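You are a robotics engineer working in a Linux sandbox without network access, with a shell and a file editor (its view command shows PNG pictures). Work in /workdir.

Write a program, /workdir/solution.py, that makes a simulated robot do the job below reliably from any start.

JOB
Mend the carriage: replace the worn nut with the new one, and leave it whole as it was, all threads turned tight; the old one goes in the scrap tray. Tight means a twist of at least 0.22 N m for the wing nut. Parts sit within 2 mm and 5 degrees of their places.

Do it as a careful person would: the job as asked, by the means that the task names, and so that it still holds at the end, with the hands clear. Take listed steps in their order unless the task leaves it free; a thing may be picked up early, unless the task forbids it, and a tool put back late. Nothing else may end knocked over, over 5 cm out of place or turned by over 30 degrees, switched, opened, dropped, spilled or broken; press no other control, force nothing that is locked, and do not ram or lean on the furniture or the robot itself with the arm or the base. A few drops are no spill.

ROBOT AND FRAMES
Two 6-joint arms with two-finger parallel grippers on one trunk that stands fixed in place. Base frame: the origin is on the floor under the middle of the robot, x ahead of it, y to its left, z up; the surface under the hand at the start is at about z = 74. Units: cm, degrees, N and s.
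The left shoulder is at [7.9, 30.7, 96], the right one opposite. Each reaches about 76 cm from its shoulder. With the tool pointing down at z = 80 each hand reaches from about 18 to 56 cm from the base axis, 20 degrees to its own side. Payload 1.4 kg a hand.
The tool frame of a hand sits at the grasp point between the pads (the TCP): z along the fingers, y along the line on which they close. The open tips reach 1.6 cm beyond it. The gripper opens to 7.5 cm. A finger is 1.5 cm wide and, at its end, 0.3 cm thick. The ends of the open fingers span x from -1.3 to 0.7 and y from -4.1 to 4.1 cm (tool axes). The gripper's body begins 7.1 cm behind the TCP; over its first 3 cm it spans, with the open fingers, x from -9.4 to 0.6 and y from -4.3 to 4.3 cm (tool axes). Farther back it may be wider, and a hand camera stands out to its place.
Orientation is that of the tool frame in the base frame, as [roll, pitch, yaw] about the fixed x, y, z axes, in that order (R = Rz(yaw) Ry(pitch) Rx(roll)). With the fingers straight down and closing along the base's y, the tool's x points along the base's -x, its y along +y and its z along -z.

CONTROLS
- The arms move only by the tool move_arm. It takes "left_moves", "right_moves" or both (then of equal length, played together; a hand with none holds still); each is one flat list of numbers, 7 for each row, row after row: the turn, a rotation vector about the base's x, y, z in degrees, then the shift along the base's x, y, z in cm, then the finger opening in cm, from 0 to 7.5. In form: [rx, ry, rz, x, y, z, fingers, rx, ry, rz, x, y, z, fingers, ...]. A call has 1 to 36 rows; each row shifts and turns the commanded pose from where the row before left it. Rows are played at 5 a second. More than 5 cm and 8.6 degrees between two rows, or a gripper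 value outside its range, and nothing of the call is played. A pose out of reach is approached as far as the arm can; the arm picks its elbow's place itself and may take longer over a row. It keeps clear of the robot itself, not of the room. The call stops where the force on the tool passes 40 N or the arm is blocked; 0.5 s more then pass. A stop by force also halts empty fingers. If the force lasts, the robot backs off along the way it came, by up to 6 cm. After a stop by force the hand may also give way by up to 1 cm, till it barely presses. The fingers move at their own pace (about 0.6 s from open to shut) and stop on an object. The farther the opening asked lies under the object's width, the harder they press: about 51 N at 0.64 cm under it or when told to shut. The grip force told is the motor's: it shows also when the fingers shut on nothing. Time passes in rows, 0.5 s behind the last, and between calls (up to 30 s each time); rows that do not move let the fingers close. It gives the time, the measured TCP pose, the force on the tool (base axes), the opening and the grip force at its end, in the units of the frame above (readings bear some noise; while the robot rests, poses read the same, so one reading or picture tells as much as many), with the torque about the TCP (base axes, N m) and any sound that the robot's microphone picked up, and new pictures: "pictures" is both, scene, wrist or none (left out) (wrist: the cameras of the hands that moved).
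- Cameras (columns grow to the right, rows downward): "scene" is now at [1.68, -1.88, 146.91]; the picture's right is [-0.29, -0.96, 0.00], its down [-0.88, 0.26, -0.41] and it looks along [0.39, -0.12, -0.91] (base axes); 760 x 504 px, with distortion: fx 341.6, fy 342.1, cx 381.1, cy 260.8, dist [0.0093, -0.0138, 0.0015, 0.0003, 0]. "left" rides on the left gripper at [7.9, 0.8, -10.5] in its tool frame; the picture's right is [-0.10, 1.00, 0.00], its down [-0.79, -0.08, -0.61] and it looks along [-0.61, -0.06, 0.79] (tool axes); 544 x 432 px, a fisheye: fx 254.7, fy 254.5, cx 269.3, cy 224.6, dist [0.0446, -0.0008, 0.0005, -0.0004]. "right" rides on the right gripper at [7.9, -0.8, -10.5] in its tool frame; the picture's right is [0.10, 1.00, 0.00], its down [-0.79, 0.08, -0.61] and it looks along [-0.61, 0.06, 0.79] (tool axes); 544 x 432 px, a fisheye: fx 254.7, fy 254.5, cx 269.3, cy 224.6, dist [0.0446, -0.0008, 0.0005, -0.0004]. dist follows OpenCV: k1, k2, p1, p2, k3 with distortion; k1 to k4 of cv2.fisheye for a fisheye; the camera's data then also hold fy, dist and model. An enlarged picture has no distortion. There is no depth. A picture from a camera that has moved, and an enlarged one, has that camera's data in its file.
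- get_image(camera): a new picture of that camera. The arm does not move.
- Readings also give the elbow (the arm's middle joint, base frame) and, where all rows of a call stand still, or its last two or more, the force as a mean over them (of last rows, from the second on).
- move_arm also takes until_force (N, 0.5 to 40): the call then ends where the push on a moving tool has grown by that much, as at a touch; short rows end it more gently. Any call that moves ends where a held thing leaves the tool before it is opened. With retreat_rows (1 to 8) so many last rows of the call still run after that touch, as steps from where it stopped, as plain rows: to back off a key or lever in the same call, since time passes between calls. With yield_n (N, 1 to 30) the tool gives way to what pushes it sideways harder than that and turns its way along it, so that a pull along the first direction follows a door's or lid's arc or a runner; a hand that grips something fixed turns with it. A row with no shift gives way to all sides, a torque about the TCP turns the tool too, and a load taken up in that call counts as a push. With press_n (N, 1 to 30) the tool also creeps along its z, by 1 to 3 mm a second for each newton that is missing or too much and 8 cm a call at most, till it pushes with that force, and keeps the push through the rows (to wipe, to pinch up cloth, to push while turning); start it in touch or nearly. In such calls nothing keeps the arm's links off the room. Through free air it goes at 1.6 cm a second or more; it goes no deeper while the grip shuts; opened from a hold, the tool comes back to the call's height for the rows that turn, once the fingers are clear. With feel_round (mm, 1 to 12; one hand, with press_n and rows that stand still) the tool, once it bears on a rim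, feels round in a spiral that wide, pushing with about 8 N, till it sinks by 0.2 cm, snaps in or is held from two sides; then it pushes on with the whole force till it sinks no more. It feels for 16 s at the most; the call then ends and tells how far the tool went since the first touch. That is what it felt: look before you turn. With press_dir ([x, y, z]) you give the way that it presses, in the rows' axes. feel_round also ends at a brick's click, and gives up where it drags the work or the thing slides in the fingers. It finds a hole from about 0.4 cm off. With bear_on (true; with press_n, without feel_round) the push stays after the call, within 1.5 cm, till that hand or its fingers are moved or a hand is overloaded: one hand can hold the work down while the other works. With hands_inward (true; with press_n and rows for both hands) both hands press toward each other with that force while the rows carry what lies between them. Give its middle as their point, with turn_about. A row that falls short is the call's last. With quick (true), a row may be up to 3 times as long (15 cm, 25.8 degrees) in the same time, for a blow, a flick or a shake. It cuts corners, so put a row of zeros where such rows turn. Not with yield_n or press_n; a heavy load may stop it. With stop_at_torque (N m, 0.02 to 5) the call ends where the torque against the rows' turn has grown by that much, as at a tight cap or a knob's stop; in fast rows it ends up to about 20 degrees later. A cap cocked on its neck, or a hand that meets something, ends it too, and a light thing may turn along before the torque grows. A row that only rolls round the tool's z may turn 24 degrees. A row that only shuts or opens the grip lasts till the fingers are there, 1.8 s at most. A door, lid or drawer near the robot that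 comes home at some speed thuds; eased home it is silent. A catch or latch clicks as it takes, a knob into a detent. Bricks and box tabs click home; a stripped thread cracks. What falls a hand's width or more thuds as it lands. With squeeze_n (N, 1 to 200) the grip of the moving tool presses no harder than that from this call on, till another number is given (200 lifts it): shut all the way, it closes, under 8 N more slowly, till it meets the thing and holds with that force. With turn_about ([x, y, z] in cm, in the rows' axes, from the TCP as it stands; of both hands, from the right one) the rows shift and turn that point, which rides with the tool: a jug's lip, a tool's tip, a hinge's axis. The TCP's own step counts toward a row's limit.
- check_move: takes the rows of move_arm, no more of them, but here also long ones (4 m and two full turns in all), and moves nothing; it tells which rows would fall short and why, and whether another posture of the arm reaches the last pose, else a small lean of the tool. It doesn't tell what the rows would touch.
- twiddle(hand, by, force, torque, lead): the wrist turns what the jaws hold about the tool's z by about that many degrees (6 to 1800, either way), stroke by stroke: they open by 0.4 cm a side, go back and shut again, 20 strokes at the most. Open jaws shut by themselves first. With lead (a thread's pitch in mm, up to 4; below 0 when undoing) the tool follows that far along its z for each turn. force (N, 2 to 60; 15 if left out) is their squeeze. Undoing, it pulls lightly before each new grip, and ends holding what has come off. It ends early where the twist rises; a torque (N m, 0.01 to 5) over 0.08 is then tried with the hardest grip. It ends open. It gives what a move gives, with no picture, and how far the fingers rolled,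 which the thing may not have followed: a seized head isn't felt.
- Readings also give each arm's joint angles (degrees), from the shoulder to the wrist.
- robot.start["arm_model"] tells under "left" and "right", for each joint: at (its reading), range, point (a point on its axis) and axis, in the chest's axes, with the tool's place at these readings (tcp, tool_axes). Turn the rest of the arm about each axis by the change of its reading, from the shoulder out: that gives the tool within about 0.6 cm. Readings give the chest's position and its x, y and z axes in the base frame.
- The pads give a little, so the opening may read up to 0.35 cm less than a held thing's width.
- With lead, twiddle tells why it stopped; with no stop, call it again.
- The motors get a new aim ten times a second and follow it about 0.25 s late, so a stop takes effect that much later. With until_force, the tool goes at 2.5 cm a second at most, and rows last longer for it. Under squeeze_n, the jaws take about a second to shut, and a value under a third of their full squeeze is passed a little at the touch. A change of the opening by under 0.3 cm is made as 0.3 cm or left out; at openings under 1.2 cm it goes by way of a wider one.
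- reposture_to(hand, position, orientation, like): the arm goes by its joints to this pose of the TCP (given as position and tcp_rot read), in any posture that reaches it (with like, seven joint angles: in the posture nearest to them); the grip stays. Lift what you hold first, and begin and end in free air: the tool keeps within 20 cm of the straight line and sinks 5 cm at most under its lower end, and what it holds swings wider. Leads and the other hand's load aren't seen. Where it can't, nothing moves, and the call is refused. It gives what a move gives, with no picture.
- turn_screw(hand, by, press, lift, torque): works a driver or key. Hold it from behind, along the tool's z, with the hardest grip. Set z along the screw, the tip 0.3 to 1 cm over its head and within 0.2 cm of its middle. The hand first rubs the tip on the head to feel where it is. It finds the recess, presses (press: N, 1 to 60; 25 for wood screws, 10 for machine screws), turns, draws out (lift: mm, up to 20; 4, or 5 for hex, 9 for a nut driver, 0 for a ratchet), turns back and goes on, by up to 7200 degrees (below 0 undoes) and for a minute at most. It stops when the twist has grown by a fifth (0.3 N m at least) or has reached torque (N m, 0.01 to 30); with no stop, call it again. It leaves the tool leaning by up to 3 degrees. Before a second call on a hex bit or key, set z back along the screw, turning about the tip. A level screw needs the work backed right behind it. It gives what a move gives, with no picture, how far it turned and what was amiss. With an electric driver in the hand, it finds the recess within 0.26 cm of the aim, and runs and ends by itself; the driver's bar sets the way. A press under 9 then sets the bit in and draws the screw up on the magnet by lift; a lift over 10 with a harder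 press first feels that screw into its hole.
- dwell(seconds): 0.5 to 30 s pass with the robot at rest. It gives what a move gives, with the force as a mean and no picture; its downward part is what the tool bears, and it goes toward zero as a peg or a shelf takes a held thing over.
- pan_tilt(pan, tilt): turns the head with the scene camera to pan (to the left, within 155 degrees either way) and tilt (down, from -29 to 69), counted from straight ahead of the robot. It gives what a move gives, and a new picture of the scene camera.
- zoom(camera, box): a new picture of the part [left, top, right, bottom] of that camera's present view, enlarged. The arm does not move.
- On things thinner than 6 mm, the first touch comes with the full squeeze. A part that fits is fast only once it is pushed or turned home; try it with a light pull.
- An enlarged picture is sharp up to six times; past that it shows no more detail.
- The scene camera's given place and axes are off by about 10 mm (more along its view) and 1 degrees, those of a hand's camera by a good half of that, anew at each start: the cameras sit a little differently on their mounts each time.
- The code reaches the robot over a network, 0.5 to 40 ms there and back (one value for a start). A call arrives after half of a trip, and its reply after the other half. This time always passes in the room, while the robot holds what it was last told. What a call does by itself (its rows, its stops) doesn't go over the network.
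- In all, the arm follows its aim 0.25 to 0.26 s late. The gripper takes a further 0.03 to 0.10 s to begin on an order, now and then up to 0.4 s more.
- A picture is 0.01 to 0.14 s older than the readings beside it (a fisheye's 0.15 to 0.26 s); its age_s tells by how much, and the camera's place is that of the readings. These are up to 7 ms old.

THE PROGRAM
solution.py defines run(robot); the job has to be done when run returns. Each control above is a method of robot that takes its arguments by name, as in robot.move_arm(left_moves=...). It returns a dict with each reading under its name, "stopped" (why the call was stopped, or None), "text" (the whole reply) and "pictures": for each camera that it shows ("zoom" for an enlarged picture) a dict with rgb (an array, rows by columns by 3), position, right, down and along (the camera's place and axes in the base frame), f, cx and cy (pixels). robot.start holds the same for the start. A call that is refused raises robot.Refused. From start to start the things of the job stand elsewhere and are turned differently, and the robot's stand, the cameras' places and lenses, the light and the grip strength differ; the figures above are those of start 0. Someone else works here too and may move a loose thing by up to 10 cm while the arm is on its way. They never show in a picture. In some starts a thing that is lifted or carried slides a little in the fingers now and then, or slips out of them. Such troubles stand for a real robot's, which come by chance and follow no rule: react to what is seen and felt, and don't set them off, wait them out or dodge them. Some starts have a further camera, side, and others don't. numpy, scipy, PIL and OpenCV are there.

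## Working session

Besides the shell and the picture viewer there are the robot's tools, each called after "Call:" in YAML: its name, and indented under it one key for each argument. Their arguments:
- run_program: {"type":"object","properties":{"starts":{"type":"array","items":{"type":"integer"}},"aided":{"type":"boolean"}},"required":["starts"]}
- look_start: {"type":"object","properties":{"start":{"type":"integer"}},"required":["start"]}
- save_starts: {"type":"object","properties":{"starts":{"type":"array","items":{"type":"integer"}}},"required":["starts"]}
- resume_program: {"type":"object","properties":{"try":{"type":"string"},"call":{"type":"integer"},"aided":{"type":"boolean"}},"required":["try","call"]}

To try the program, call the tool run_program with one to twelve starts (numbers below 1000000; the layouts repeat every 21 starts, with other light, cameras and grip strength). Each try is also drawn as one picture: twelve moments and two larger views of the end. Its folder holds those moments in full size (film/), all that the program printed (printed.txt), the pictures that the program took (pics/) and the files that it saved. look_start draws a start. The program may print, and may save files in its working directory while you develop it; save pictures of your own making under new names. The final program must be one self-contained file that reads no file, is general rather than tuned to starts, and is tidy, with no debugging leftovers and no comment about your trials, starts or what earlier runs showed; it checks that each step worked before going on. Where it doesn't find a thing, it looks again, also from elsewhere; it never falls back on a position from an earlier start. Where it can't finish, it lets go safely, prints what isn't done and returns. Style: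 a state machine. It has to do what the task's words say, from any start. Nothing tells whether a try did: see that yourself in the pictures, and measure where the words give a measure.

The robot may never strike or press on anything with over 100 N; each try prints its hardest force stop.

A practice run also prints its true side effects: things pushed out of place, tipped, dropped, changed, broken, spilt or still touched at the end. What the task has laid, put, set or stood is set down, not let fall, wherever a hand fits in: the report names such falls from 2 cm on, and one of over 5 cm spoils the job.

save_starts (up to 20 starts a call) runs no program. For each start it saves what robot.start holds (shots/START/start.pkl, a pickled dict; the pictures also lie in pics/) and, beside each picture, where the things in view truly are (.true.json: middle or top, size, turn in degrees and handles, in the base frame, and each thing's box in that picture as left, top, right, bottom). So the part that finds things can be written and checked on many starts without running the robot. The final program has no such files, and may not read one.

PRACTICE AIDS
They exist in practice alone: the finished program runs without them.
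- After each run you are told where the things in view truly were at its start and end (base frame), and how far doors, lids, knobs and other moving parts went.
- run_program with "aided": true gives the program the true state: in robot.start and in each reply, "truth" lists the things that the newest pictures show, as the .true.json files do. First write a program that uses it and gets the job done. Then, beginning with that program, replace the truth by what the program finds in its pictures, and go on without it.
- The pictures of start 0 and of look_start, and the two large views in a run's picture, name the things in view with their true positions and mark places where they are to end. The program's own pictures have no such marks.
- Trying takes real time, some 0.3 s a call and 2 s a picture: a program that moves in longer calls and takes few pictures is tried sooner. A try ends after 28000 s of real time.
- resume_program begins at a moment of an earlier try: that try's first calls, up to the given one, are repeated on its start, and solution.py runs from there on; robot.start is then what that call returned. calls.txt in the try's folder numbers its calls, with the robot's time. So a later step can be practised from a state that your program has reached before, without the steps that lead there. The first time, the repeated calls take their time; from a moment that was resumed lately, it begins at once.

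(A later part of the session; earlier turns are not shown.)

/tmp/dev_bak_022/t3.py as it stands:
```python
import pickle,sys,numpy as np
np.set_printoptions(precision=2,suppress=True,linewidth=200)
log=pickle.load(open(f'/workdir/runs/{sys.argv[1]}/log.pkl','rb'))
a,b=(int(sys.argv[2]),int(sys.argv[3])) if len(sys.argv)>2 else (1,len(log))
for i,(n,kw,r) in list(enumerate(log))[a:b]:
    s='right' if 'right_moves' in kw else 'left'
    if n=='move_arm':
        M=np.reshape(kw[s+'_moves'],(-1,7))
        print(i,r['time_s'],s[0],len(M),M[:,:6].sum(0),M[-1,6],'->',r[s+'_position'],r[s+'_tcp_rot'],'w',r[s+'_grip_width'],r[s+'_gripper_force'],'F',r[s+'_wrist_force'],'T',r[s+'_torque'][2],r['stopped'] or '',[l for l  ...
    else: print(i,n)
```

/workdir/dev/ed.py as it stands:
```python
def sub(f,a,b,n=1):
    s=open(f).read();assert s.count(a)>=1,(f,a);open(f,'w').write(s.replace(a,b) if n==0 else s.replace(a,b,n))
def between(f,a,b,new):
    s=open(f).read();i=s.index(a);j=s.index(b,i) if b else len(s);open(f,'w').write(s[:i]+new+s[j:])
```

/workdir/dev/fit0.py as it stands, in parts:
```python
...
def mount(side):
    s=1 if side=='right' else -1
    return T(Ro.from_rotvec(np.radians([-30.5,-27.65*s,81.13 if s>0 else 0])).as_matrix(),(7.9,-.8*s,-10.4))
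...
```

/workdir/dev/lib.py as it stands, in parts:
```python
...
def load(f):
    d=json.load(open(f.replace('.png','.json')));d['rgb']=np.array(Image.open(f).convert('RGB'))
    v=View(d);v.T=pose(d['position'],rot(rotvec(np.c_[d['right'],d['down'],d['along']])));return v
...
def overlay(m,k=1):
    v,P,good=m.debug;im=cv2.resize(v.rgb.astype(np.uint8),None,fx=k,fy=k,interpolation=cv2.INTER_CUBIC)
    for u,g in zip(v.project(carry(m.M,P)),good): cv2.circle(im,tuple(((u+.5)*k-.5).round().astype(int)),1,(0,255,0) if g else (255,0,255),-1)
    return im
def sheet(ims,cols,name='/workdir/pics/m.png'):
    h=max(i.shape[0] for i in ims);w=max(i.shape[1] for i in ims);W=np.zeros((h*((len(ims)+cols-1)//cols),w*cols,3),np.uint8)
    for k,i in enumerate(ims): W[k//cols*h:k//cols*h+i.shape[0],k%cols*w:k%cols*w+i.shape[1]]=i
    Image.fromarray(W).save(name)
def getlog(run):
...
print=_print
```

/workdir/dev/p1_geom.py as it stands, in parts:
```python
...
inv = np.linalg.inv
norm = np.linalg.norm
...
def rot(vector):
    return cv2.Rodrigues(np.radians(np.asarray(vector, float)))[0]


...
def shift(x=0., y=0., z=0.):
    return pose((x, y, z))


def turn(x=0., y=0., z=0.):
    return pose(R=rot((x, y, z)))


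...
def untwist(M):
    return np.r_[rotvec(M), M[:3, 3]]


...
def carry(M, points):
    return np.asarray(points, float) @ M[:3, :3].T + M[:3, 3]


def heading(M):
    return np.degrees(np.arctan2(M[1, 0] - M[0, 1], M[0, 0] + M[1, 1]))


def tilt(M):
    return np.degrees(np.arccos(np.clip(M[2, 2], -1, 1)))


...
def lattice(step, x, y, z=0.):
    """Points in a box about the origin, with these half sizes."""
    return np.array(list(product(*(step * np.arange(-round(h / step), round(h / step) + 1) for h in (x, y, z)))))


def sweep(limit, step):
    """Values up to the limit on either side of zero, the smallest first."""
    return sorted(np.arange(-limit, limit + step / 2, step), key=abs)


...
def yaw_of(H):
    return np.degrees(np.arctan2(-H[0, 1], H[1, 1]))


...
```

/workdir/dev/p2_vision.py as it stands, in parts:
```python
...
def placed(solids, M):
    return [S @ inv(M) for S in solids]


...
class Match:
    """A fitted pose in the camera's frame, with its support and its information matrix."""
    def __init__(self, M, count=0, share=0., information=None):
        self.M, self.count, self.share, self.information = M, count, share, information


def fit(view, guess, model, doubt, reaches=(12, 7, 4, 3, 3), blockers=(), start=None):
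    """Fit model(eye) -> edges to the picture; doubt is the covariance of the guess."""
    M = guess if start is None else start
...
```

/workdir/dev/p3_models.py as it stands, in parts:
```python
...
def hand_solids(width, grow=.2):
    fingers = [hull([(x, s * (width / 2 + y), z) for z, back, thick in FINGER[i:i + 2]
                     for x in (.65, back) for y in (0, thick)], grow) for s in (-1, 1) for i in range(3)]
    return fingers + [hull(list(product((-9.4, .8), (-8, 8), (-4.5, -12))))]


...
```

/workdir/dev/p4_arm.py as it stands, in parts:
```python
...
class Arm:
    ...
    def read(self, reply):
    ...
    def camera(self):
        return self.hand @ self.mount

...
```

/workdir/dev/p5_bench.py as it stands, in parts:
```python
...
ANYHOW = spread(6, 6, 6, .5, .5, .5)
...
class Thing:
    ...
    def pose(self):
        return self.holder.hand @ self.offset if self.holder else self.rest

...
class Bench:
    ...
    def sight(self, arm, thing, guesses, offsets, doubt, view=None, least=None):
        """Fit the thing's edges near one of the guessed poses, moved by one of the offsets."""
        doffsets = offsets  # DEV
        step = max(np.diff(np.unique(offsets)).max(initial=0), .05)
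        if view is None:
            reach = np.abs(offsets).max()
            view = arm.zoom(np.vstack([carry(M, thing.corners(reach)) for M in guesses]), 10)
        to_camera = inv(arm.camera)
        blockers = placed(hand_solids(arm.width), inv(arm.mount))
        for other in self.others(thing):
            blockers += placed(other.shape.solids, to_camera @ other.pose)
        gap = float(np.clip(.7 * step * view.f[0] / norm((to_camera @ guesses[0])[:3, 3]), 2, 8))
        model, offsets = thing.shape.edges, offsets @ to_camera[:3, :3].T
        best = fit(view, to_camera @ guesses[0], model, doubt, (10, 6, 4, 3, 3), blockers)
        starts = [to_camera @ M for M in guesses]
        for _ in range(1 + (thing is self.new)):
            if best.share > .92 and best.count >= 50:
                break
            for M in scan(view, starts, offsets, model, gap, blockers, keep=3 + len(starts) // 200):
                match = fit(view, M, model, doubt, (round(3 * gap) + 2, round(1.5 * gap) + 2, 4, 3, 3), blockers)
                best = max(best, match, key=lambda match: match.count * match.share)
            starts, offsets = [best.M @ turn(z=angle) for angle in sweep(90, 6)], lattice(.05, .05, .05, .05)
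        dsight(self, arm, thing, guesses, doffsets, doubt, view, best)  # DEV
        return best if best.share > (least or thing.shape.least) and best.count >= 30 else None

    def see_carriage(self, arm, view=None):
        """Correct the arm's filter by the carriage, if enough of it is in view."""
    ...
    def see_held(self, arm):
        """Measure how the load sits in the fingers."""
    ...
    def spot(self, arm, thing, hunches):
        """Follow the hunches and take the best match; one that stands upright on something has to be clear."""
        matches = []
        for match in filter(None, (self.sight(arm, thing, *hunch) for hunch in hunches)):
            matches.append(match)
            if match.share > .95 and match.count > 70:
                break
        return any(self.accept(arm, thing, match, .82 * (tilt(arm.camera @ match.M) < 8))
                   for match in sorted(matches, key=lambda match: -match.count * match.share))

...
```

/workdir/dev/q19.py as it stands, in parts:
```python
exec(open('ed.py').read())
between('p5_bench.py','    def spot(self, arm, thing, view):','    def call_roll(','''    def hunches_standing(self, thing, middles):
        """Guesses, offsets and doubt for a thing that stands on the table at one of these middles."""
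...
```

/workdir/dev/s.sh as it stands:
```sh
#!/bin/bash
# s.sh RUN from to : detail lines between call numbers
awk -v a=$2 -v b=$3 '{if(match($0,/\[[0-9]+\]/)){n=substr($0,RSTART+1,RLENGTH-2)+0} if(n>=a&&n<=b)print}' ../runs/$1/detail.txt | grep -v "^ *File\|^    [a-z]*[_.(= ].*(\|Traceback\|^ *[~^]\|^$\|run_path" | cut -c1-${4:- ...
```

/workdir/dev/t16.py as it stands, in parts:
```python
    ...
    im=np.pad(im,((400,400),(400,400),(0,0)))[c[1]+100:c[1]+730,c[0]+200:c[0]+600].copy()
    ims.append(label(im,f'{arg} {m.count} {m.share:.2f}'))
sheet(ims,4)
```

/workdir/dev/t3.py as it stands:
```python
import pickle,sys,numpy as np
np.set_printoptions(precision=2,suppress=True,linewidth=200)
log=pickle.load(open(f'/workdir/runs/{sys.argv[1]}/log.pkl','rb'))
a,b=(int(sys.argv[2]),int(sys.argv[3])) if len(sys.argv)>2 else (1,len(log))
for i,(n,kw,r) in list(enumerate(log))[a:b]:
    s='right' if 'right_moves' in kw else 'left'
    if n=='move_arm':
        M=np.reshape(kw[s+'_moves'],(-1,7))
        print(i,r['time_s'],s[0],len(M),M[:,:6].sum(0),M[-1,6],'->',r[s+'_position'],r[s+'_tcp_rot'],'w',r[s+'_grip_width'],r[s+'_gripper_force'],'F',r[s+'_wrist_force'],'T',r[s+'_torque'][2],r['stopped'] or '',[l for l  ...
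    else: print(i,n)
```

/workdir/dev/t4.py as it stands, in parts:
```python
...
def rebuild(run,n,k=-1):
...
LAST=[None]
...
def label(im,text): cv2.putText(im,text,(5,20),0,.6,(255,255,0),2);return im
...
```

```bash
cd /workdir/dev && python3 t3.py 044_start206 640 674 | cut -c1-220; ./s.sh 044_start206 640 675; echo; python3 t3.py 044_start225 318 332 | cut -c1-240; ./s.sh 044_start225 315 332
```

```text
640 dwell
641 zoom
642 804.2 l 4 [ 0.24  0.25  0.08 -0.21  0.28  0.21] 5.4 -> [53.38, 6.21, 81.18] [-178.0, 25.4, 100.8] w 5.39 0.1 F [1.4, 0.6, 0.1] T -0.01  []
643 805.5 l 4 [-0.06 -0.38  0.01  0.01  0.05  0.38] 5.4 -> [53.36, 6.3, 81.39] [-178.1, 25.4, 100.8] w 5.39 0.1 F [0.9, 0.1, -0.9] T 0.03  []
644 807.8 l 1 [0. 0. 0. 0. 0. 0.] 0.0 -> [53.4, 6.38, 81.64] [-178.5, 25.7, 100.7] w 1.6 31.1 F [2.6, -1.5, 1.0] T 0.05  []
645 809.5 l 6 [-0.   -0.    0.   -0.03  0.02  2.31] 0.0 -> [53.35, 6.36, 81.75] [-178.0, 25.1, 100.7] w 1.6 30.9 F [-1.0, -1.3, -7.7] T 0.05  []
646 811.1 l 5 [ 0.01  0.    0.    0.03 -0.02 -2.31] 0.0 -> [53.39, 6.34, 81.63] [-178.3, 25.3, 100.6] w 1.6 31.4 F [0.9, 0.4, -0.1] T -0.02  []
647 814.9 l 16 [  1.06   3.49 117.49  -0.07  -1.33  -0.21] 0.0 -> [53.11, 5.21, 81.49] [-179.3, 22.1, -142.2] w 1.6 30.9 F [-6.8, 5.1, 0.3] T -0.08  []
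648 816.6 l 6 [-0.   -0.   -0.   -0.03  0.03  2.3 ] 0.0 -> [53.09, 5.14, 81.7] [179.9, 21.7, -142.2] w 1.6 31.4 F [0.3, 1.0, -6.6] T -0.02  []
649 818.2 l 5 [ 0.    0.01  0.    0.03 -0.03 -2.3 ] 0.0 -> [53.14, 5.2, 81.57] [-179.4, 22.1, -141.9] w 1.6 30.6 F [2.8, -1.9, 1.8] T 0.05  []
650 819.1 l 1 [0. 0. 0. 0. 0. 0.] 5.4 -> [53.23, 5.1, 81.46] [-179.1, 22.4, -141.8] w 5.39 0.0 F [1.9, -1.4, -0.2] T -0.02  []
651 821.2 l 8 [ -0.8   -2.49 -90.36   0.12   0.75   0.49] 5.4 -> [53.47, 5.59, 82.31] [-178.2, 25.5, 127.9] w 5.39 0.0 F [-1.3, 0.9, 0.6] T -0.01  []
652 dwell
653 zoom
654 823.9 l 4 [ 0.24  0.33 -0.59 -0.22  0.39 -0.42] 5.4 -> [53.24, 6.07, 81.62] [-177.9, 24.8, 127.8] w 5.39 0.0 F [1.4, -1.8, -0.1] T 0.02  []
655 825.2 l 4 [-0.03 -0.13 -0.36 -0.02  0.07  0.29] 5.4 -> [53.12, 6.17, 81.58] [-177.8, 24.4, 127.3] w 5.39 0.0 F [0.2, 1.0, -0.6] T 0.04  []
656 826.6 l 4 [-0.21 -0.35  0.02  0.07 -0.01  0.33] 5.4 -> [53.16, 6.18, 81.8] [-177.9, 24.5, 127.3] w 5.39 0.0 F [-1.1, -0.2, -0.4] T 0.0  []
657 828.1 l 1 [0. 0. 0. 0. 0. 0.] 0.0 -> [53.17, 6.08, 81.82] [-177.9, 24.9, 127.2] w 3.72 30.8 F [-1.7, 0.2, 0.2] T -0.02  []
658 831.0 l 12 [ 0.86  2.52 91.45  0.08 -1.15 -0.23] 0.0 -> [53.33, 5.11, 82.15] [-178.3, 22.6, -141.8] w 3.72 30.5 F [-4.2, 2.0, -0.8] T -0.06  []
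659 833.2 l 1 [0. 0. 0. 0. 0. 0.] 5.4 -> [53.36, 5.16, 82.19] [-178.3, 22.5, -141.7] w 5.43 0.2 F [0.7, -0.1, -0.5] T 0.01  []
660 835.3 l 8 [ -0.85  -2.38 -90.29   0.08   0.7   -0.6 ] 5.4 -> [53.46, 5.73, 81.55] [-178.2, 25.4, 128.4] w 5.43 0.1 F [-2.0, 0.1, 0.5] T 0.01  []
661 dwell
662 zoom
663 837.6 l 1 [0. 0. 0. 0. 0. 0.] 5.4 -> [53.47, 5.73, 81.56] [-178.2, 25.4, 128.4] w 5.43 0.1 F [-0.7, -0.6, -0.1] T 0.02  []
664 dwell
665 zoom
666 zoom
667 840.1 l 1 [0. 0. 0. 0. 0. 0.] 5.4 -> [53.47, 5.73, 81.56] [-178.2, 25.4, 128.4] w 5.43 0.1 F [-1.6, 0.4, 0.2] T 0.03  []
668 dwell
669 zoom
670 zoom
671 842.7 l 1 [0. 0. 0. 0. 0. 0.] 5.4 -> [53.47, 5.73, 81.56] [-178.2, 25.4, 128.4] w 5.43 0.1 F [-2.3, 0.4, -0.1] T 0.02  []
672 dwell
673 zoom
  [641] l wing nut 109 0.85 [-0.01 -6.4   5.47] h8.3 t0.7  [([53.5, 5.6, 80.6], 98.0, 0)]
    grip yaw -80 hub w 1.6 h 0.667 lag [ 0.   -0.42 -1.64] t 807.8
    [645] tug 0.11 F [-1.0, -1.3, -7.7]
    [648] tug 0.21 F [0.3, 1.0, -6.6]
  [653] l wing nut 139 0.95 [-0.01 -6.41  5.47] h124.7 t0.5  [([53.5, 5.6, 80.6], -145.0, 0)]
    grip yaw -54 tips w 3.72 h 0.667 lag [ 0.   -0.43 -1.72] t 828.1
  [662] l wing nut 52 0.42 [ 0.04 -6.38  5.01] h47.8 t1.4  [([54.0, 5.5, 80.9], -56.0, 13)]
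  [662] l wing nut 58 0.46 [ 0.09 -6.24  5.06] h43.2 t0.8  [([54.0, 5.5, 80.9], -56.0, 13)]
  [666] l wing nut 47 0.38 [ 0.03 -6.37  5.  ] h49.5 t1.3  [([54.0, 5.5, 80.9], -56.0, 13)]
  [666] l wing nut 51 0.40 [ 0.17 -6.32  5.03] h43.4 t0.5  [([54.0, 5.5, 80.9], -56.0, 13)]
  [669] l carriage 43 1.00 off [-0.11 -0.18 -0.31  0.01 -0.04 -0.05]
  [670] l wing nut 44 0.34 [-0.01 -6.41  5.04] h36.0 t0.3  [([54.0, 5.5, 80.9], -56.0, 13)]
  [670] l wing nut 53 0.42 [ 0.16 -6.33  5.07] h43.4 t1.0  [([54.0, 5.5, 80.9], -56.0, 13)]
  [673] l carriage 43 1.00 off [-0.15 -0.14 -0.31  0.02 -0.04 -0.05]
FAILED 4 673 a wing nut is not seen on its stud
  TB look < grip < undo < cycles
STOPPED

318 416.0 r 5 [ 0.22  0.05  0.36  0.03 -0.09 -0.9 ] 5.4 -> [52.78, 0.74, 86.05] [176.3, 31.8, -148.8] w 5.4 0.1 F [0.7, 1.5, 0.4] T -0.04  []
319 dwell
320 zoom
321 zoom
322 zoom
323 zoom
324 419.7 r 8 [-0.07  0.03 -0.18  0.16 -0.17 -3.7 ] 5.4 -> [53.06, 0.54, 82.85] [176.4, 32.0, -148.8] w 5.4 0.1 F [0.3, 0.2, 0.0] T 0.01  []
325 421.3 r 5 [  1.27   1.16 -48.33   0.1    0.87  -0.9 ] 5.4 -> [53.25, 1.22, 81.67] [174.5, 30.9, 161.8] w 5.4 0.0 F [-6.9, -5.9, 0.5] T -0.02  []
326 dwell
327 zoom
328 424.1 r 4 [-0.18  0.37  0.44 -0.25  0.05  0.25] 5.4 -> [52.92, 1.22, 81.41] [175.0, 30.5, 162.6] w 5.4 0.0 F [-4.0, -2.8, -0.1] T -0.04  []
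329 425.4 r 4 [ 0.08 -0.01  0.16 -0.04  0.14  0.51] 5.4 -> [52.83, 1.39, 81.9] [175.0, 30.5, 162.7] w 5.4 0.1 F [0.7, 0.9, -0.3] T 0.05  []
330 427.5 r 1 [0. 0. 0. 0. 0. 0.] 0.0 -> [52.93, 1.4, 82.43] [174.8, 30.7, 162.5] w 1.57 29.4 F [0.9, 0.3, 0.6] T -0.01  []
331 429.6 r 6 [ 0.   -0.   -0.   -0.01 -0.02  2.3 ] 0.0 -> [52.84, 1.4, 84.11] [175.0, 30.4, 162.7] w 0.0 25.8 F [1.5, 1.4, 0.6] T -0.01 stopped in row 6 (right hand): the held thing left the tool; the commanded pose is now the measured one
  [322] r keeper plate 98 1.00 [0.01 0.04 4.02] h0.0 t0.1  [([53.5, 7.0, 78.4], -90.0, 0)]
  [323] r wing nut 131 0.95 [-0.   -6.39  5.45] h79.1 t0.6  [([53.5, 0.6, 80.6], 169.0, 0)]
  [327] r wing nut 110 0.87 [ 0.01 -6.39  5.43] h79.2 t0.5  [([53.5, 0.6, 80.6], 169.0, 0)]
    grip yaw -14 hub w 1.57 h 0.629 lag [ 0.    0.   -0.24] t 427.5
   # 331 stopped in row 6 (right hand): the held thing left the tool; the commanded pose is now the measured one
FAILED 1 331 the right arm was stopped: stopped in row 6 (right hand): the held thing left the tool; the commanded pose is now the measured one
  TB send < follow < glide < lift < comes_off < undo < cycles
STOPPED
```

```bash
cd /workdir/dev && python3 t3.py 044_start227 1690 1739 | cut -c1-200; ./s.sh 044_start227 1680 1739 230
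```

```text
1690 2136.2 l 6 [-0.   -0.   -0.   -0.02  0.03  2.3 ] 0.0 -> [53.43, 5.14, 83.71] [-179.0, 22.8, -141.6] w 1.6 30.3 F [-3.8, 3.2, -0.2] T 0.0  []
1691 2137.5 l 1 [0. 0. 0. 0. 0. 0.] 0.0 -> [53.29, 5.24, 83.35] [-179.1, 22.9, -141.7] w 1.57 52.2 F [0.7, 0.1, -0.5] T -0.01  []
1692 dwell
1693 zoom
1694 get_image
1695 2142.3 l 14 [ -0.25   0.51 -83.24   0.1    0.5    0.07] 0.0 -> [53.46, 5.52, 83.85] [-178.6, 21.8, 135.7] w 1.57 51.9 F [-3.9, 0.6, -1.1] T 0.03  []
1696 dwell
1697 zoom
1698 zoom
1699 zoom
1700 2145.6 l 5 [-1.25 -1.35 -0.57 -0.27  0.45 -1.06] 0.0 -> [53.08, 6.06, 82.41] [-178.3, 23.2, 135.2] w 1.57 52.4 F [6.5, -3.1, -0.5] T 0.0  []
1701 dwell
1702 zoom
1703 zoom
1704 2148.3 l 4 [-0.15 -0.28  0.12  0.11 -0.06  0.33] 0.0 -> [53.11, 6.03, 82.59] [-178.5, 23.5, 135.1] w 1.57 52.1 F [-0.4, 0.2, 0.3] T 0.01  []
1705 dwell
1706 zoom
1707 zoom
1708 2150.8 l 3 [-0.31 -0.3  -0.1  -0.14  0.18 -0.3 ] 0.0 -> [52.98, 6.19, 82.33] [-178.3, 23.7, 135.2] w 1.57 52.1 F [2.5, -1.3, -0.5] T 0.0  []
1709 2151.9 l 3 [-0.12 -0.12 -0.11 -0.06  0.08 -0.3 ] 0.0 -> [52.98, 6.28, 82.17] [-178.6, 24.2, 134.7] w 1.57 51.9 F [4.8, -2.6, -0.2] T 0.01  []
1710 2153.1 l 3 [ 0.    0.    0.11 -0.06  0.02 -0.3 ] 0.0 -> [52.97, 6.26, 82.13] [-178.6, 24.5, 134.7] w 1.57 52.0 F [5.1, -2.5, 1.8] T 0.02  []
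1711 2154.3 l 3 [ 0.    0.    0.11 -0.06  0.04 -0.29] 0.0 -> [52.94, 6.18, 82.07] [-178.5, 24.5, 135.0] w 1.57 52.4 F [-4.7, 2.6, 0.9] T -0.05  []
1712 2155.4 l 3 [-0.   -0.   -0.05 -0.04  0.08 -0.22] 0.0 -> [52.99, 6.27, 82.09] [-178.5, 24.6, 135.1] w 1.57 51.7 F [1.6, -1.0, 3.5] T 0.03  []
1713 dwell
1714 zoom
1715 zoom
1716 2157.7 l 1 [0. 0. 0. 0. 0. 0.] 5.4 -> [52.95, 6.33, 81.95] [-178.5, 24.7, 135.1] w 5.38 0.0 F [0.7, -0.6, 0.6] T 0.0  []
1717 2159.9 l 8 [-0.   -0.    0.   -0.02  0.03  3.51] 5.4 -> [52.86, 6.45, 84.67] [-178.3, 24.1, 135.2] w 5.38 0.1 F [4.9, -3.0, -0.2] T 0.03  []
1718 dwell
1719 zoom
1720 2163.0 l 5 [-0.   -0.    0.   -0.01  0.01  1.34] 5.4 -> [52.81, 6.45, 86.0] [-178.3, 24.1, 135.2] w 5.38 0.0 F [-2.0, 0.4, -1.8] T -0.05  []
1721 2164.8 l 6 [-0.17  0.42 23.65  0.45 -0.88 -0.02] 5.4 -> [53.41, 5.66, 86.54] [-177.9, 24.4, 158.5] w 5.38 0.1 F [-3.8, 2.4, 0.5] T 0.01  []
1722 2166.3 l 5 [-0.02  0.15 -0.07 -0.4   0.17 -1.11] 5.4 -> [52.95, 5.77, 85.12] [-177.9, 24.0, 158.9] w 5.38 0.0 F [2.4, -0.1, 0.0] T -0.04  []
1723 dwell
1724 zoom
1725 zoom
1726 zoom
1727 zoom
1728 2169.3 l 1 [0. 0. 0. 0. 0. 0.] 5.4 -> [52.95, 5.77, 85.12] [-177.9, 24.0, 158.9] w 5.38 0.0 F [2.0, -0.7, -0.3] T -0.06  []
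1729 dwell
1730 zoom
1731 zoom
1732 2172.0 l 1 [0. 0. 0. 0. 0. 0.] 5.4 -> [52.95, 5.77, 85.12] [-177.9, 24.0, 158.9] w 5.38 0.1 F [0.6, -0.1, 0.1] T -0.03  []
1733 dwell
1734 zoom
1735 zoom
1736 2174.7 l 1 [0. 0. 0. 0. 0. 0.] 5.4 -> [52.94, 5.76, 85.13] [-177.9, 24.0, 158.9] w 5.38 0.1 F [1.2, -0.5, -0.3] T 0.01  []
1737 dwell
1738 zoom
  [1685] l carriage 37 1.00 off [ 0.13  0.01 -0.06  0.02  0.05  0.01]
  [1685] l wing nut 119 0.92 [ 0.03 -6.4   5.52] h35.7 t0.9  [([53.5, 5.6, 80.6], -54.0, 0)]
    grip yaw -53 hub w 1.6 h 0.716 lag [ 0.63 -0.53 -1.87] t 2131.3
    [1690] tug 2.08 F [-3.8, 3.2, -0.2]
  [1693] l wing nut 66 0.68 [-0.08 -6.63  7.45] h128.9 t3.6 held, slid [-2.47  0.33  2.73  0.02  0.17  0.19] [([53.6, 5.6, 82.3], 39.0, 1)]
OFF 13 1693
  [1699] l wing nut 63 0.69 [ 0.25 -6.82  7.68] h46.5 t1.8 held, slid [ 2.32  0.18  0.22 -0.03 -0.31 -0.28] [([53.8, 5.1, 82.7], -43.0, 3)]
  [1699] INSERT wing nut [ 1.82  0.03  0.59 -0.13 -0.47  2.88] lag [ 0.95 -0.79 -1.64] F [-1.8, 0.3, -1.5] [([53.8, 5.1, 82.7], -43.0, 3)]
  [1703] l wing nut 62 0.68 [-0.16 -6.31  6.1 ] h45.8 t0.5 held, slid [-0.1  -0.2  -0.05  0.   -0.03 -0.01] [([53.3, 5.7, 81.2], -44.0, 2)]
  [1703] INSERT wing nut [ 0.44  0.13 -0.16 -0.05  0.17  1.3 ] lag [ 0.77 -0.69 -2.1 ] F [1.2, -0.6, -0.3] [([53.3, 5.7, 81.2], -44.0, 2)]
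  [1707] l wing nut 65 0.72 [ 0.18 -6.62  6.06] h46.1 t2.6 held, slid [ 2.56 -0.14  0.32 -0.03 -0.34 -0.29] [([53.4, 5.6, 81.4], -44.0, 1)]
  [1707] INSERT wing nut [ 2.59 -0.16  0.17 -0.04 -0.28  1.26] lag [ 0.75 -0.68 -2.19] F [-0.3, 0.3, 0.0] [([53.4, 5.6, 81.4], -44.0, 1)]
  [1715] l wing nut 62 0.69 [ 0.19 -6.53  5.52] h46.2 t2.4 held, slid [ 0.93 -0.38  0.08 -0.   -0.14 -0.1 ] [([53.3, 5.8, 81.0], -44.0, 1)]
  [1715] INSERT wing nut [ 2.36 -0.49  0.26  0.04 -0.22  0.72] lag [ 0.99 -0.84 -1.28] F [1.6, -0.8, 1.9] [([53.3, 5.8, 81.0], -44.0, 1)]
WINDOW left 24 -82.5 37.5
  [1726] l keeper plate 91 0.95 [0.   0.03 4.02] h-0.4 t0.4  [([53.5, 12.0, 78.4], -90.0, 0)]
  [1727] l wing nut 42 0.32 [ 0.   -6.41  5.51] h74.2 t0.1  [([52.7, 6.3, 80.3], -45.0, 52)]
  [1727] l wing nut 61 0.49 [ 0.18 -6.24  4.76] h69.9 t0.7  [([52.7, 6.3, 80.3], -45.0, 52)]
  [1731] l wing nut 44 0.33 [ 0.   -6.4   5.33] h59.8 t0.1  [([52.7, 6.3, 80.3], -45.0, 52)]
  [1731] l wing nut 49 0.51 [ 0.18 -6.21  4.58] h52.1 t0.0  [([52.7, 6.3, 80.3], -45.0, 52)]
  [1735] l wing nut 42 0.33 [ 0.   -6.41  5.52] h74.4 t0.1  [([52.7, 6.3, 80.3], -45.0, 52)]
  [1735] l wing nut 51 0.53 [ 0.18 -6.2   4.58] h52.1 t0.4  [([52.7, 6.3, 80.3], -45.0, 52)]
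FAILED 14 1738 a wing nut is not seen on its stud
  TB look < approach < cycles
STOPPED
```

```bash
cd /workdir/dev && cat t4.py; grep -h "wing nut.*held" ../runs/043_start*/detail.txt ../runs/044_start*/detail.txt | awk '{print $6}' | sort -n | awk '{a[NR]=$1} END{print NR, a[1],a[int(NR*.02)],a[int(NR*.05)],a[int(NR*.1)],a[int(NR*.25)],a[int(NR*.5)],a[int(NR*.9)]}'; python3 t4.py 044_start227:1693 044_start227:1703 044_start227:1707 044_start227:1715 044_start227:1566 044_start227:1576
```

```text
# t4.py RUN:n[:k] ...  redo sightings offline with the current code and show overlays
exec(open('lib.py').read())
import sys
LOGS={}
def starter(run,log):
    if os.path.exists('/workdir/runs/'+run+'/state_0.pkl'): return Fake(log)
    class R: start=pickle.load(open(sorted(glob.glob('/workdir/runs/*_'+run.split('_')[1]+'/state_0.pkl'))[-1],'rb'))['start']
    return R
def rebuild(run,n,k=-1):
    if run not in LOGS: LOGS[run]=(getlog(run),pickle.load(open(f'/workdir/runs/{run}/sights.pkl','rb')))
    log,S=LOGS[run];s=[s for s in S if s['n']==n][k]
    a=Arm(starter(run,log),s['side']);a.hand,a.mount,a.width=s['hand'],s['mount'],s['width']
    b=Bench();setshape(b,s['bare'])
    for t,p in zip(b.things,s['poses']):
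        if p is not None: t.lay(p)
    t=b.things[s['thing']]
    if s['held']: t.holder,t.offset,a.load=a,inv(a.hand)@t.rest,t
    v=View(pic(log[n][2]['pictures']['zoom']));a.zoom=lambda *x:v
    return b,a,t,s,v,log
LAST=[None]
def dsight(bench,arm,thing,guesses,offsets,doubt,view,best): LAST[0]=best
def label(im,text): cv2.putText(im,text,(5,20),0,.6,(255,255,0),2);return im
if __name__=='__main__':
    ims=[]
    for arg in sys.argv[1:]:
        run,*n=arg.split(':');b,a,t,s,v,log=rebuild(run,*map(int,n))
        b.sight(a,t,s['guesses'],s['offsets'],s['doubt'],v);m=LAST[0]
        ims.append(label(overlay(m) if hasattr(m,'debug') else v.rgb.astype(np.uint8),f'{arg} {m and m.count} {m and m.share:.2f}'))
    sheet(ims,3)
365 0.63 0.65 0.68 0.69 0.74 0.79 0.86
```

View /workdir/pics/m.png

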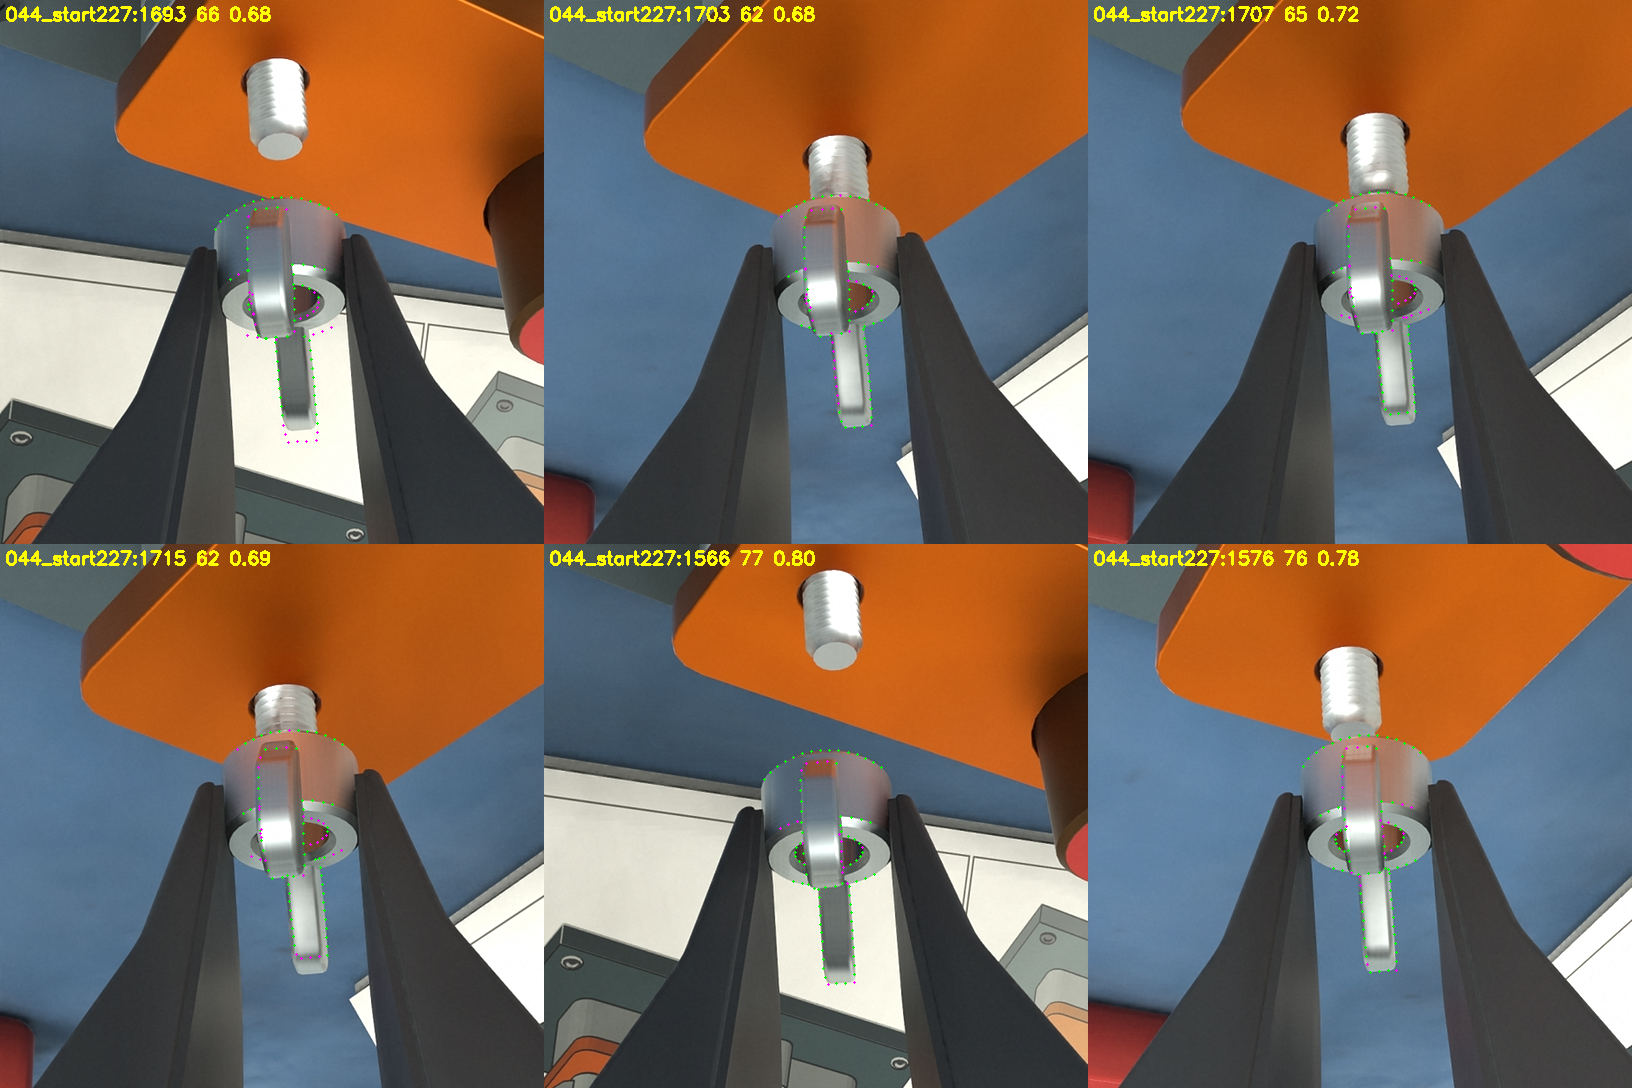

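```bash
cd /workdir/dev && cat lib.py | head -60; cat > t22.py <<'EOF'
# held wing sightings: error against the truth
src=open('t4.py').read().split("if __name__")[0];exec(src)
import pickle,glob,sys,time
runs=sorted(os.path.basename(p) for pat in sys.argv[1:] for p in glob.glob('/workdir/runs/'+pat))
cases=[]
for run in runs:
    log=getlog(run);S=pickle.load(open(f'/workdir/runs/{run}/sights.pkl','rb'))
    prev=None
    for s in S:
        if s['held'] and s['thing']>=5 and prev is not None and prev['thing']==0 and prev['n']==s['n']-1:
            T=log[s['n']][2].get('truth') or []
            car=[t for t in log[0][2]['truth'] if t['name']=='carriage']
            W=s['hand']@s['mount']@s['M']
            C=s['poses'][0]
            cases.append((run,s['n'],T,car))
        prev=s
print(len(cases));print(cases[0])
pickle.dump(cases,open('held_cases.pkl','wb'))
EOF
python3 t22.py '043_start*' '044_start*' | cut -c1-1500
```

```text
import json,os,glob
for _f in ('p1_geom','p2_vision','p3_models','p4_arm','p5_bench','p6_job','p7_states','dbg'):
    exec(open(os.path.dirname(os.path.abspath(__file__))+'/'+_f+'.py').read())
def load(f):
    d=json.load(open(f.replace('.png','.json')));d['rgb']=np.array(Image.open(f).convert('RGB'))
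    v=View(d);v.T=pose(d['position'],rot(rotvec(np.c_[d['right'],d['down'],d['along']])));return v
def plane(v,M,A,u,w,eu,ew,k=100,grid=.5):
    us=np.arange(eu[0],eu[1],1/k);ws=np.arange(ew[1],ew[0],-1/k)
    X=np.array(A)+us[None,:,None]*np.array(u)+ws[:,None,None]*np.array(w)
    im=np.clip(v.colours(v.project(carry(M,X))),0,255).astype(np.uint8)
    if grid:
        for i,x in enumerate(us):
            if abs(wrap(x,grid))<.5/k: im[::4,i]=(0,255,0) if abs(x)>1e-3 else (255,255,0)
        for i,x in enumerate(ws):
            if abs(wrap(x,grid))<.5/k: im[i,::4]=(0,255,0) if abs(x)>1e-3 else (255,255,0)
    return im
def overlay(m,k=1):
    v,P,good=m.debug;im=cv2.resize(v.rgb.astype(np.uint8),None,fx=k,fy=k,interpolation=cv2.INTER_CUBIC)
    for u,g in zip(v.project(carry(m.M,P)),good): cv2.circle(im,tuple(((u+.5)*k-.5).round().astype(int)),1,(0,255,0) if g else (255,0,255),-1)
    return im
def sheet(ims,cols,name='/workdir/pics/m.png'):
    h=max(i.shape[0] for i in ims);w=max(i.shape[1] for i in ims);W=np.zeros((h*((len(ims)+cols-1)//cols),w*cols,3),np.uint8)
    for k,i in enumerate(ims): W[k//cols*h:k//cols*h+i.shape[0],k%cols*w:k%cols*w+i.shape[1]]=i
    Image.fromarray(W).save(name)
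def getlog(run):
    d=glob.glob('/workdir/runs/'+run)[0]
    log=pickle.load(open(d+'/log.pkl','rb'))
    fs=sorted(f for f in glob.glob(d+'/pics/*.png') if not os.path.basename(f).startswith('000'));fs.sort(key=lambda f:int(os.path.basename(f).split('_')[0]))
    for k,p in log[0][2]['pictures'].items():
        f=f'{d}/pics/000_{k}.png'
        if os.path.exists(f): p['file']=f
    need=sum(len(r['pictures']) for n,kw,r in log[1:]);fs=fs[len(fs)-need:]
    for n,kw,r in log[1:]:
        for k,p in sorted(r['pictures'].items()):
            f=fs.pop(0);assert f.endswith(k+'.png'),(f,k);p['file']=f
    return log
def pic(p): return dict(p,rgb=np.array(Image.open(p['file']).convert('RGB')))
class Fake:
    def __init__(s,log): s.start=dict(log[0][2],pictures={k:pic(p) for k,p in log[0][2]['pictures'].items()})
print=_print
225
('043_start195', 613, [{'name': 'new nut', 'centre': [48.5, 11.9, 79.2], 'size': [4.9, 4.4, 4.0], 'yaw': -91.0, 'tilt': 0, 'foot_top_z': [77.2, 81.2]}, {'name': 'keeper plate', 'centre': [48.5, 11.9, 78.4], 'size': [16.0, 5.0, 0.8], 'yaw': -90.0, 'tilt': 0, 'foot_top_z': [78.0, 78.8]}, {'name': 'wing nut', 'centre': [48.2, 29.4, 75.1], 'size': [3.8, 1.7, 2.2], 'yaw': 4.0, 'tilt': 0, 'foot_top_z': [74.0, 76.2]}, {'name': 'wing nut', 'centre': [48.4, 5.4, 83.0], 'size': [3.8, 1.7, 2.2], 'yaw': -26.0, 'tilt': 0, 'foot_top_z': [81.9, 84.1]}, {'name': 'worn nut', 'centre': [51.8, -24.0, 76.4], 'size': [4.9, 4.4, 4.0], 'yaw': -129.0, 'tilt': 0, 'foot_top_z': [74.4, 78.4]}, {'name': 'scrap tray', 'top': [51.0, -24.0, 74.4], 'size': [12.4, 11.4], 'yaw': -93.0}, {'name': 'scrap tray', 'centre': [51.0, -24.0, 75.4], 'size': [13.0, 12.0, 2.8], 'yaw': -93.0, 'tilt': 0, 'foot_top_z': [74.0, 76.8]}, {'name': 'leaflet', 'centre': [85.2, 16.5, 87.3], 'size': [42.0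, 19.3, 26.5], 'yaw': -96.0, 'tilt': 0, 'foot_top_z': [74.0, 100.5]}], [])
```

```bash
cd /workdir/dev && cat > t23.py <<'EOF'
# held wing sightings: error against the truth, with optional patch file
src=open('t4.py').read().split("if __name__")[0];exec(src)
import pickle,glob,sys,time
CEN={}
for c,ls in {(48.5,-8):(0,1),(48.5,-3):(2,3,19),(48.5,2):(5,8,13,14),(48.5,12):(4,6,7,10,12,16,18),(53.5,7):(15,),(53.5,12):(17,),(53.5,17):(9,11)}.items():
    for l in ls: CEN[l]=c
for f in sys.argv[2:]: exec(open(f).read())
cases=pickle.load(open('held_cases.pkl','rb'))
out=[];t0=time.time()
for run,n,T,_ in cases:
    b,a,t,s,v,log=rebuild(run,n)
    if sys.argv[1]=='logged': M,share=s['M'],s['share']
    else:
        ok=b.see_held(a);M=inv(a.mount)@t.offset;share=LAST[0].share
    C=s['poses'][0];W=inv(C)@a.camera@M
    cx,cy=CEN[int(run.split('start')[1])%21]
    Ct=shift(cx,cy,74)@turn(z=round(heading(C)/90)*90)
    P=Ct@W;mid=carry(P,(0,0,1.1))
    tr=min((x for x in T if x['name']=='wing nut'),key=lambda x:norm(np.array(x['centre'])-mid))
    e=mid-tr['centre'];H=Ct@inv(C)@a.hand;yaw=yaw_of(H)
    e=rot((0,0,-yaw))@e
    out.append((run,n,share,*e,tilt(P)-tr['tilt']))
E=np.array([o[2:] for o in out])
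print('time',(time.time()-t0)/len(cases));print('mean',E.mean(0),'std',E.std(0),'max',np.abs(E).max(0))
for o in sorted(out,key=lambda o:-np.hypot(o[3],o[5]))[:12]: print(o[0],o[1],np.array(o[2:]))
EOF
python3 t23.py logged
```

```text
time 0.07803170416090223
mean [ 0.78  0.04  0.02  0.01 -0.14] std [0.06 0.07 0.03 0.05 0.77] max [0.92 0.55 0.09 0.38 1.6 ]
044_start227 1715 [ 0.69  0.55  0.05 -0.38  1.41]
044_start227 1707 [ 0.72  0.4   0.05 -0.25  1.59]
043_start214 766 [ 0.78  0.18  0.01 -0.04 -0.6 ]
043_start221 940 [ 0.75  0.17 -0.01  0.06 -1.05]
043_start217 778 [ 0.68  0.12 -0.01 -0.08 -0.77]
043_start225 915 [ 0.76  0.14 -0.05  0.03 -0.71]
043_start221 948 [ 0.73  0.14  0.01 -0.03 -0.95]
043_start214 762 [ 0.74  0.14  0.04 -0.01 -1.03]
043_start225 904 [0.77 0.14 0.03 0.   0.2 ]
044_start225 277 [ 0.71  0.13  0.01 -0.02  0.95]
043_start214 770 [ 0.74  0.13  0.03 -0.01 -0.81]
043_start221 944 [ 0.71  0.11  0.04  0.07 -0.5 ]
```

```bash
cd /workdir/dev && cp -r . ../dev_bak_045 2>/dev/null; mkdir -p bak/045 && cp p*.py bak/045/ && rm -rf ../dev_bak_045 && python3 - <<'EOF'
exec(open('ed.py').read())
sub('p5_bench.py','''            starts, offsets = [best.M @ turn(z=angle) for angle in sweep(90, 6)], lattice(.05, .05, .05, .05)
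''','''            starts, offsets = [best.M @ turn(z=angle) for angle in sweep(90, 6)], lattice(.05, .05, .05, .05)
        if thing.holder and best.share < .9:    # seen end-on, a part fits nearly as well a little nearer or farther
            starts = [pose(stretch * best.M[:3, 3]) @ best.M for stretch in sweep(.045, .015)]
            best = max((fit(view, M, model, doubt, (4, 3, 3), blockers) for M in starts), key=Match.worth)
''')
sub('p5_bench.py','key=lambda match: match.count * match.share)\n            starts','key=Match.worth)\n            starts')
sub('p5_bench.py','sorted(matches, key=lambda match: -match.count * match.share)','sorted(matches, key=Match.worth, reverse=True)')
sub('p2_vision.py','''        self.M, self.count, self.share, self.information = M, count, share, information
''','''        self.M, self.count, self.share, self.information = M, count, share, information

    def worth(self):
        return self.count * self.share
''')
EOF
python3 t23.py redo
```

```text
time 0.3484009329477946
mean [ 0.8   0.03  0.02  0.01 -0.1 ] std [0.06 0.07 0.03 0.05 0.79] max [0.92 0.43 0.09 0.3  2.48]
044_start227 1269 [ 0.7  -0.43  0.05  0.3   1.21]
044_start227 1707 [ 0.72  0.4   0.05 -0.24  1.58]
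044_start227 1699 [ 0.71  0.36  0.02 -0.24  1.46]
043_start217 778 [ 0.72  0.15 -0.01 -0.1  -0.34]
043_start221 940 [ 0.75  0.17 -0.01  0.06 -1.05]
043_start225 904 [ 0.79  0.16  0.03 -0.02  0.38]
043_start214 766 [ 0.79  0.16  0.01 -0.03 -0.72]
044_start227 294 [ 0.81  0.16  0.   -0.04  0.96]
043_start217 776 [ 0.77  0.12 -0.   -0.08 -0.8 ]
043_start225 915 [ 0.76  0.14 -0.05  0.03 -0.39]
043_start221 677 [ 0.67  0.12 -0.05 -0.07 -0.76]
043_start221 948 [ 0.71  0.14  0.01 -0.02 -0.98]
```

```bash
cd /workdir/dev && cat > t24.py <<'EOF'
src=open('t23.py').read().split("cases=pickle")[0].replace("for f in sys.argv[2:]: exec(open(f).read())","");exec(src)
ims=[]
for arg in sys.argv[1:]:
    run,n=arg.split(':');b,a,t,s,v,log=rebuild(run,int(n))
    b.see_held(a);m=LAST[0]
    ims.append(label(overlay(m,2)[150:1000,200:950].copy(),f'{arg} {m.count} {m.share:.2f}'))
    blockers=placed(hand_solids(a.width),inv(a.mount))
    print(arg,untwist(a.mount@m.M),np.sqrt(np.diag(inv(m.information+1e-6*np.eye(6)))))
    for st in np.arange(-.06,.061,.015):
        k=fit(v,pose(st*m.M[:3,3])@m.M,t.shape.edges,ANYHOW,(4,3,3),blockers)
        print('   ',round(st,3),k.count,round(k.share,2),round(norm(k.M[:3,3]),2),untwist(inv(m.M)@k.M))
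sheet(ims,3)
EOF
python3 t24.py 044_start227:1269 044_start227:1707 044_start227:1576
```

```text
044_start227:1269 [-116.57 -116.29   20.94    0.49    0.03    1.65] [0.31 0.44 0.14 0.01 0.05 0.03]
    -0.06 61 0.59 13.27 [-1.36  0.45 -0.08  0.    0.26  0.22]
    -0.045 64 0.65 13.33 [-1.61  0.23 -0.09  0.01  0.21  0.19]
    -0.03 66 0.67 13.41 [-1.17  0.23 -0.04  0.    0.15  0.13]
    -0.015 65 0.66 13.46 [-0.94  0.18 -0.03  0.    0.12  0.1 ]
    0.0 67 0.69 13.61 [-0.03 -0.05 -0.    0.    0.    0.  ]
    0.015 62 0.67 13.72 [ 0.61  0.03  0.08 -0.01 -0.08 -0.07]
    0.03 66 0.73 14.08 [ 2.37 -0.18  0.32 -0.02 -0.36 -0.3 ]
    0.045 64 0.71 14.08 [ 2.38 -0.17  0.29 -0.01 -0.36 -0.3 ]
    0.06 64 0.7 14.09 [ 2.42  0.65  0.01 -0.03 -0.37 -0.31]
044_start227:1707 [-116.63 -110.14   25.8     0.18   -0.      2.6 ] [0.34 0.49 0.15 0.01 0.06 0.03]
    -0.06 60 0.67 14.1 [-2.45 -0.19 -0.11  0.04  0.39  0.28]
    -0.045 64 0.7 14.12 [-2.5   0.28 -0.32  0.03  0.36  0.27]
    -0.03 64 0.7 14.13 [-2.5   0.26 -0.32  0.03  0.35  0.27]
    -0.015 65 0.72 14.57 [ 0.    0.01 -0.    0.    0.01  0.  ]
    0.0 65 0.72 14.57 [-0.  0. -0.  0.  0.  0.]
    0.015 65 0.72 14.58 [ 0.    0.02  0.01 -0.   -0.01 -0.  ]
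    0.03 61 0.68 14.85 [ 1.48 -0.23  0.16 -0.02 -0.23 -0.16]
    0.045 61 0.68 14.94 [ 1.95 -0.24  0.22 -0.03 -0.29 -0.21]
    0.06 63 0.69 14.96 [ 1.82 -0.17  0.21 -0.03 -0.32 -0.23]
044_start227:1576 [-115.07 -114.46   21.73    0.42    0.01    2.31] [0.3  0.38 0.17 0.01 0.05 0.03]
    -0.06 59 0.6 13.84 [-1.65 -0.94 -0.02  0.02  0.28  0.23]
    -0.045 67 0.69 14.14 [-0.07 -0.17 -0.05  0.    0.04  0.03]
    -0.03 71 0.73 14.16 [-0.04 -0.1  -0.05  0.    0.03  0.02]
    -0.015 73 0.75 14.17 [-0.01 -0.1  -0.04  0.    0.02  0.01]
    0.0 75 0.77 14.19 [-0.   -0.01 -0.01  0.    0.01  0.  ]
    0.015 76 0.78 14.19 [ 0. -0. -0.  0.  0.  0.]
    0.03 75 0.77 14.22 [ 0.   -0.04  0.01  0.   -0.02 -0.01]
    0.045 64 0.67 14.78 [ 2.92 -1.31  0.03  0.02 -0.46 -0.37]
    0.06 66 0.69 14.8 [ 2.9  -1.3   0.03  0.02 -0.47 -0.38]
```

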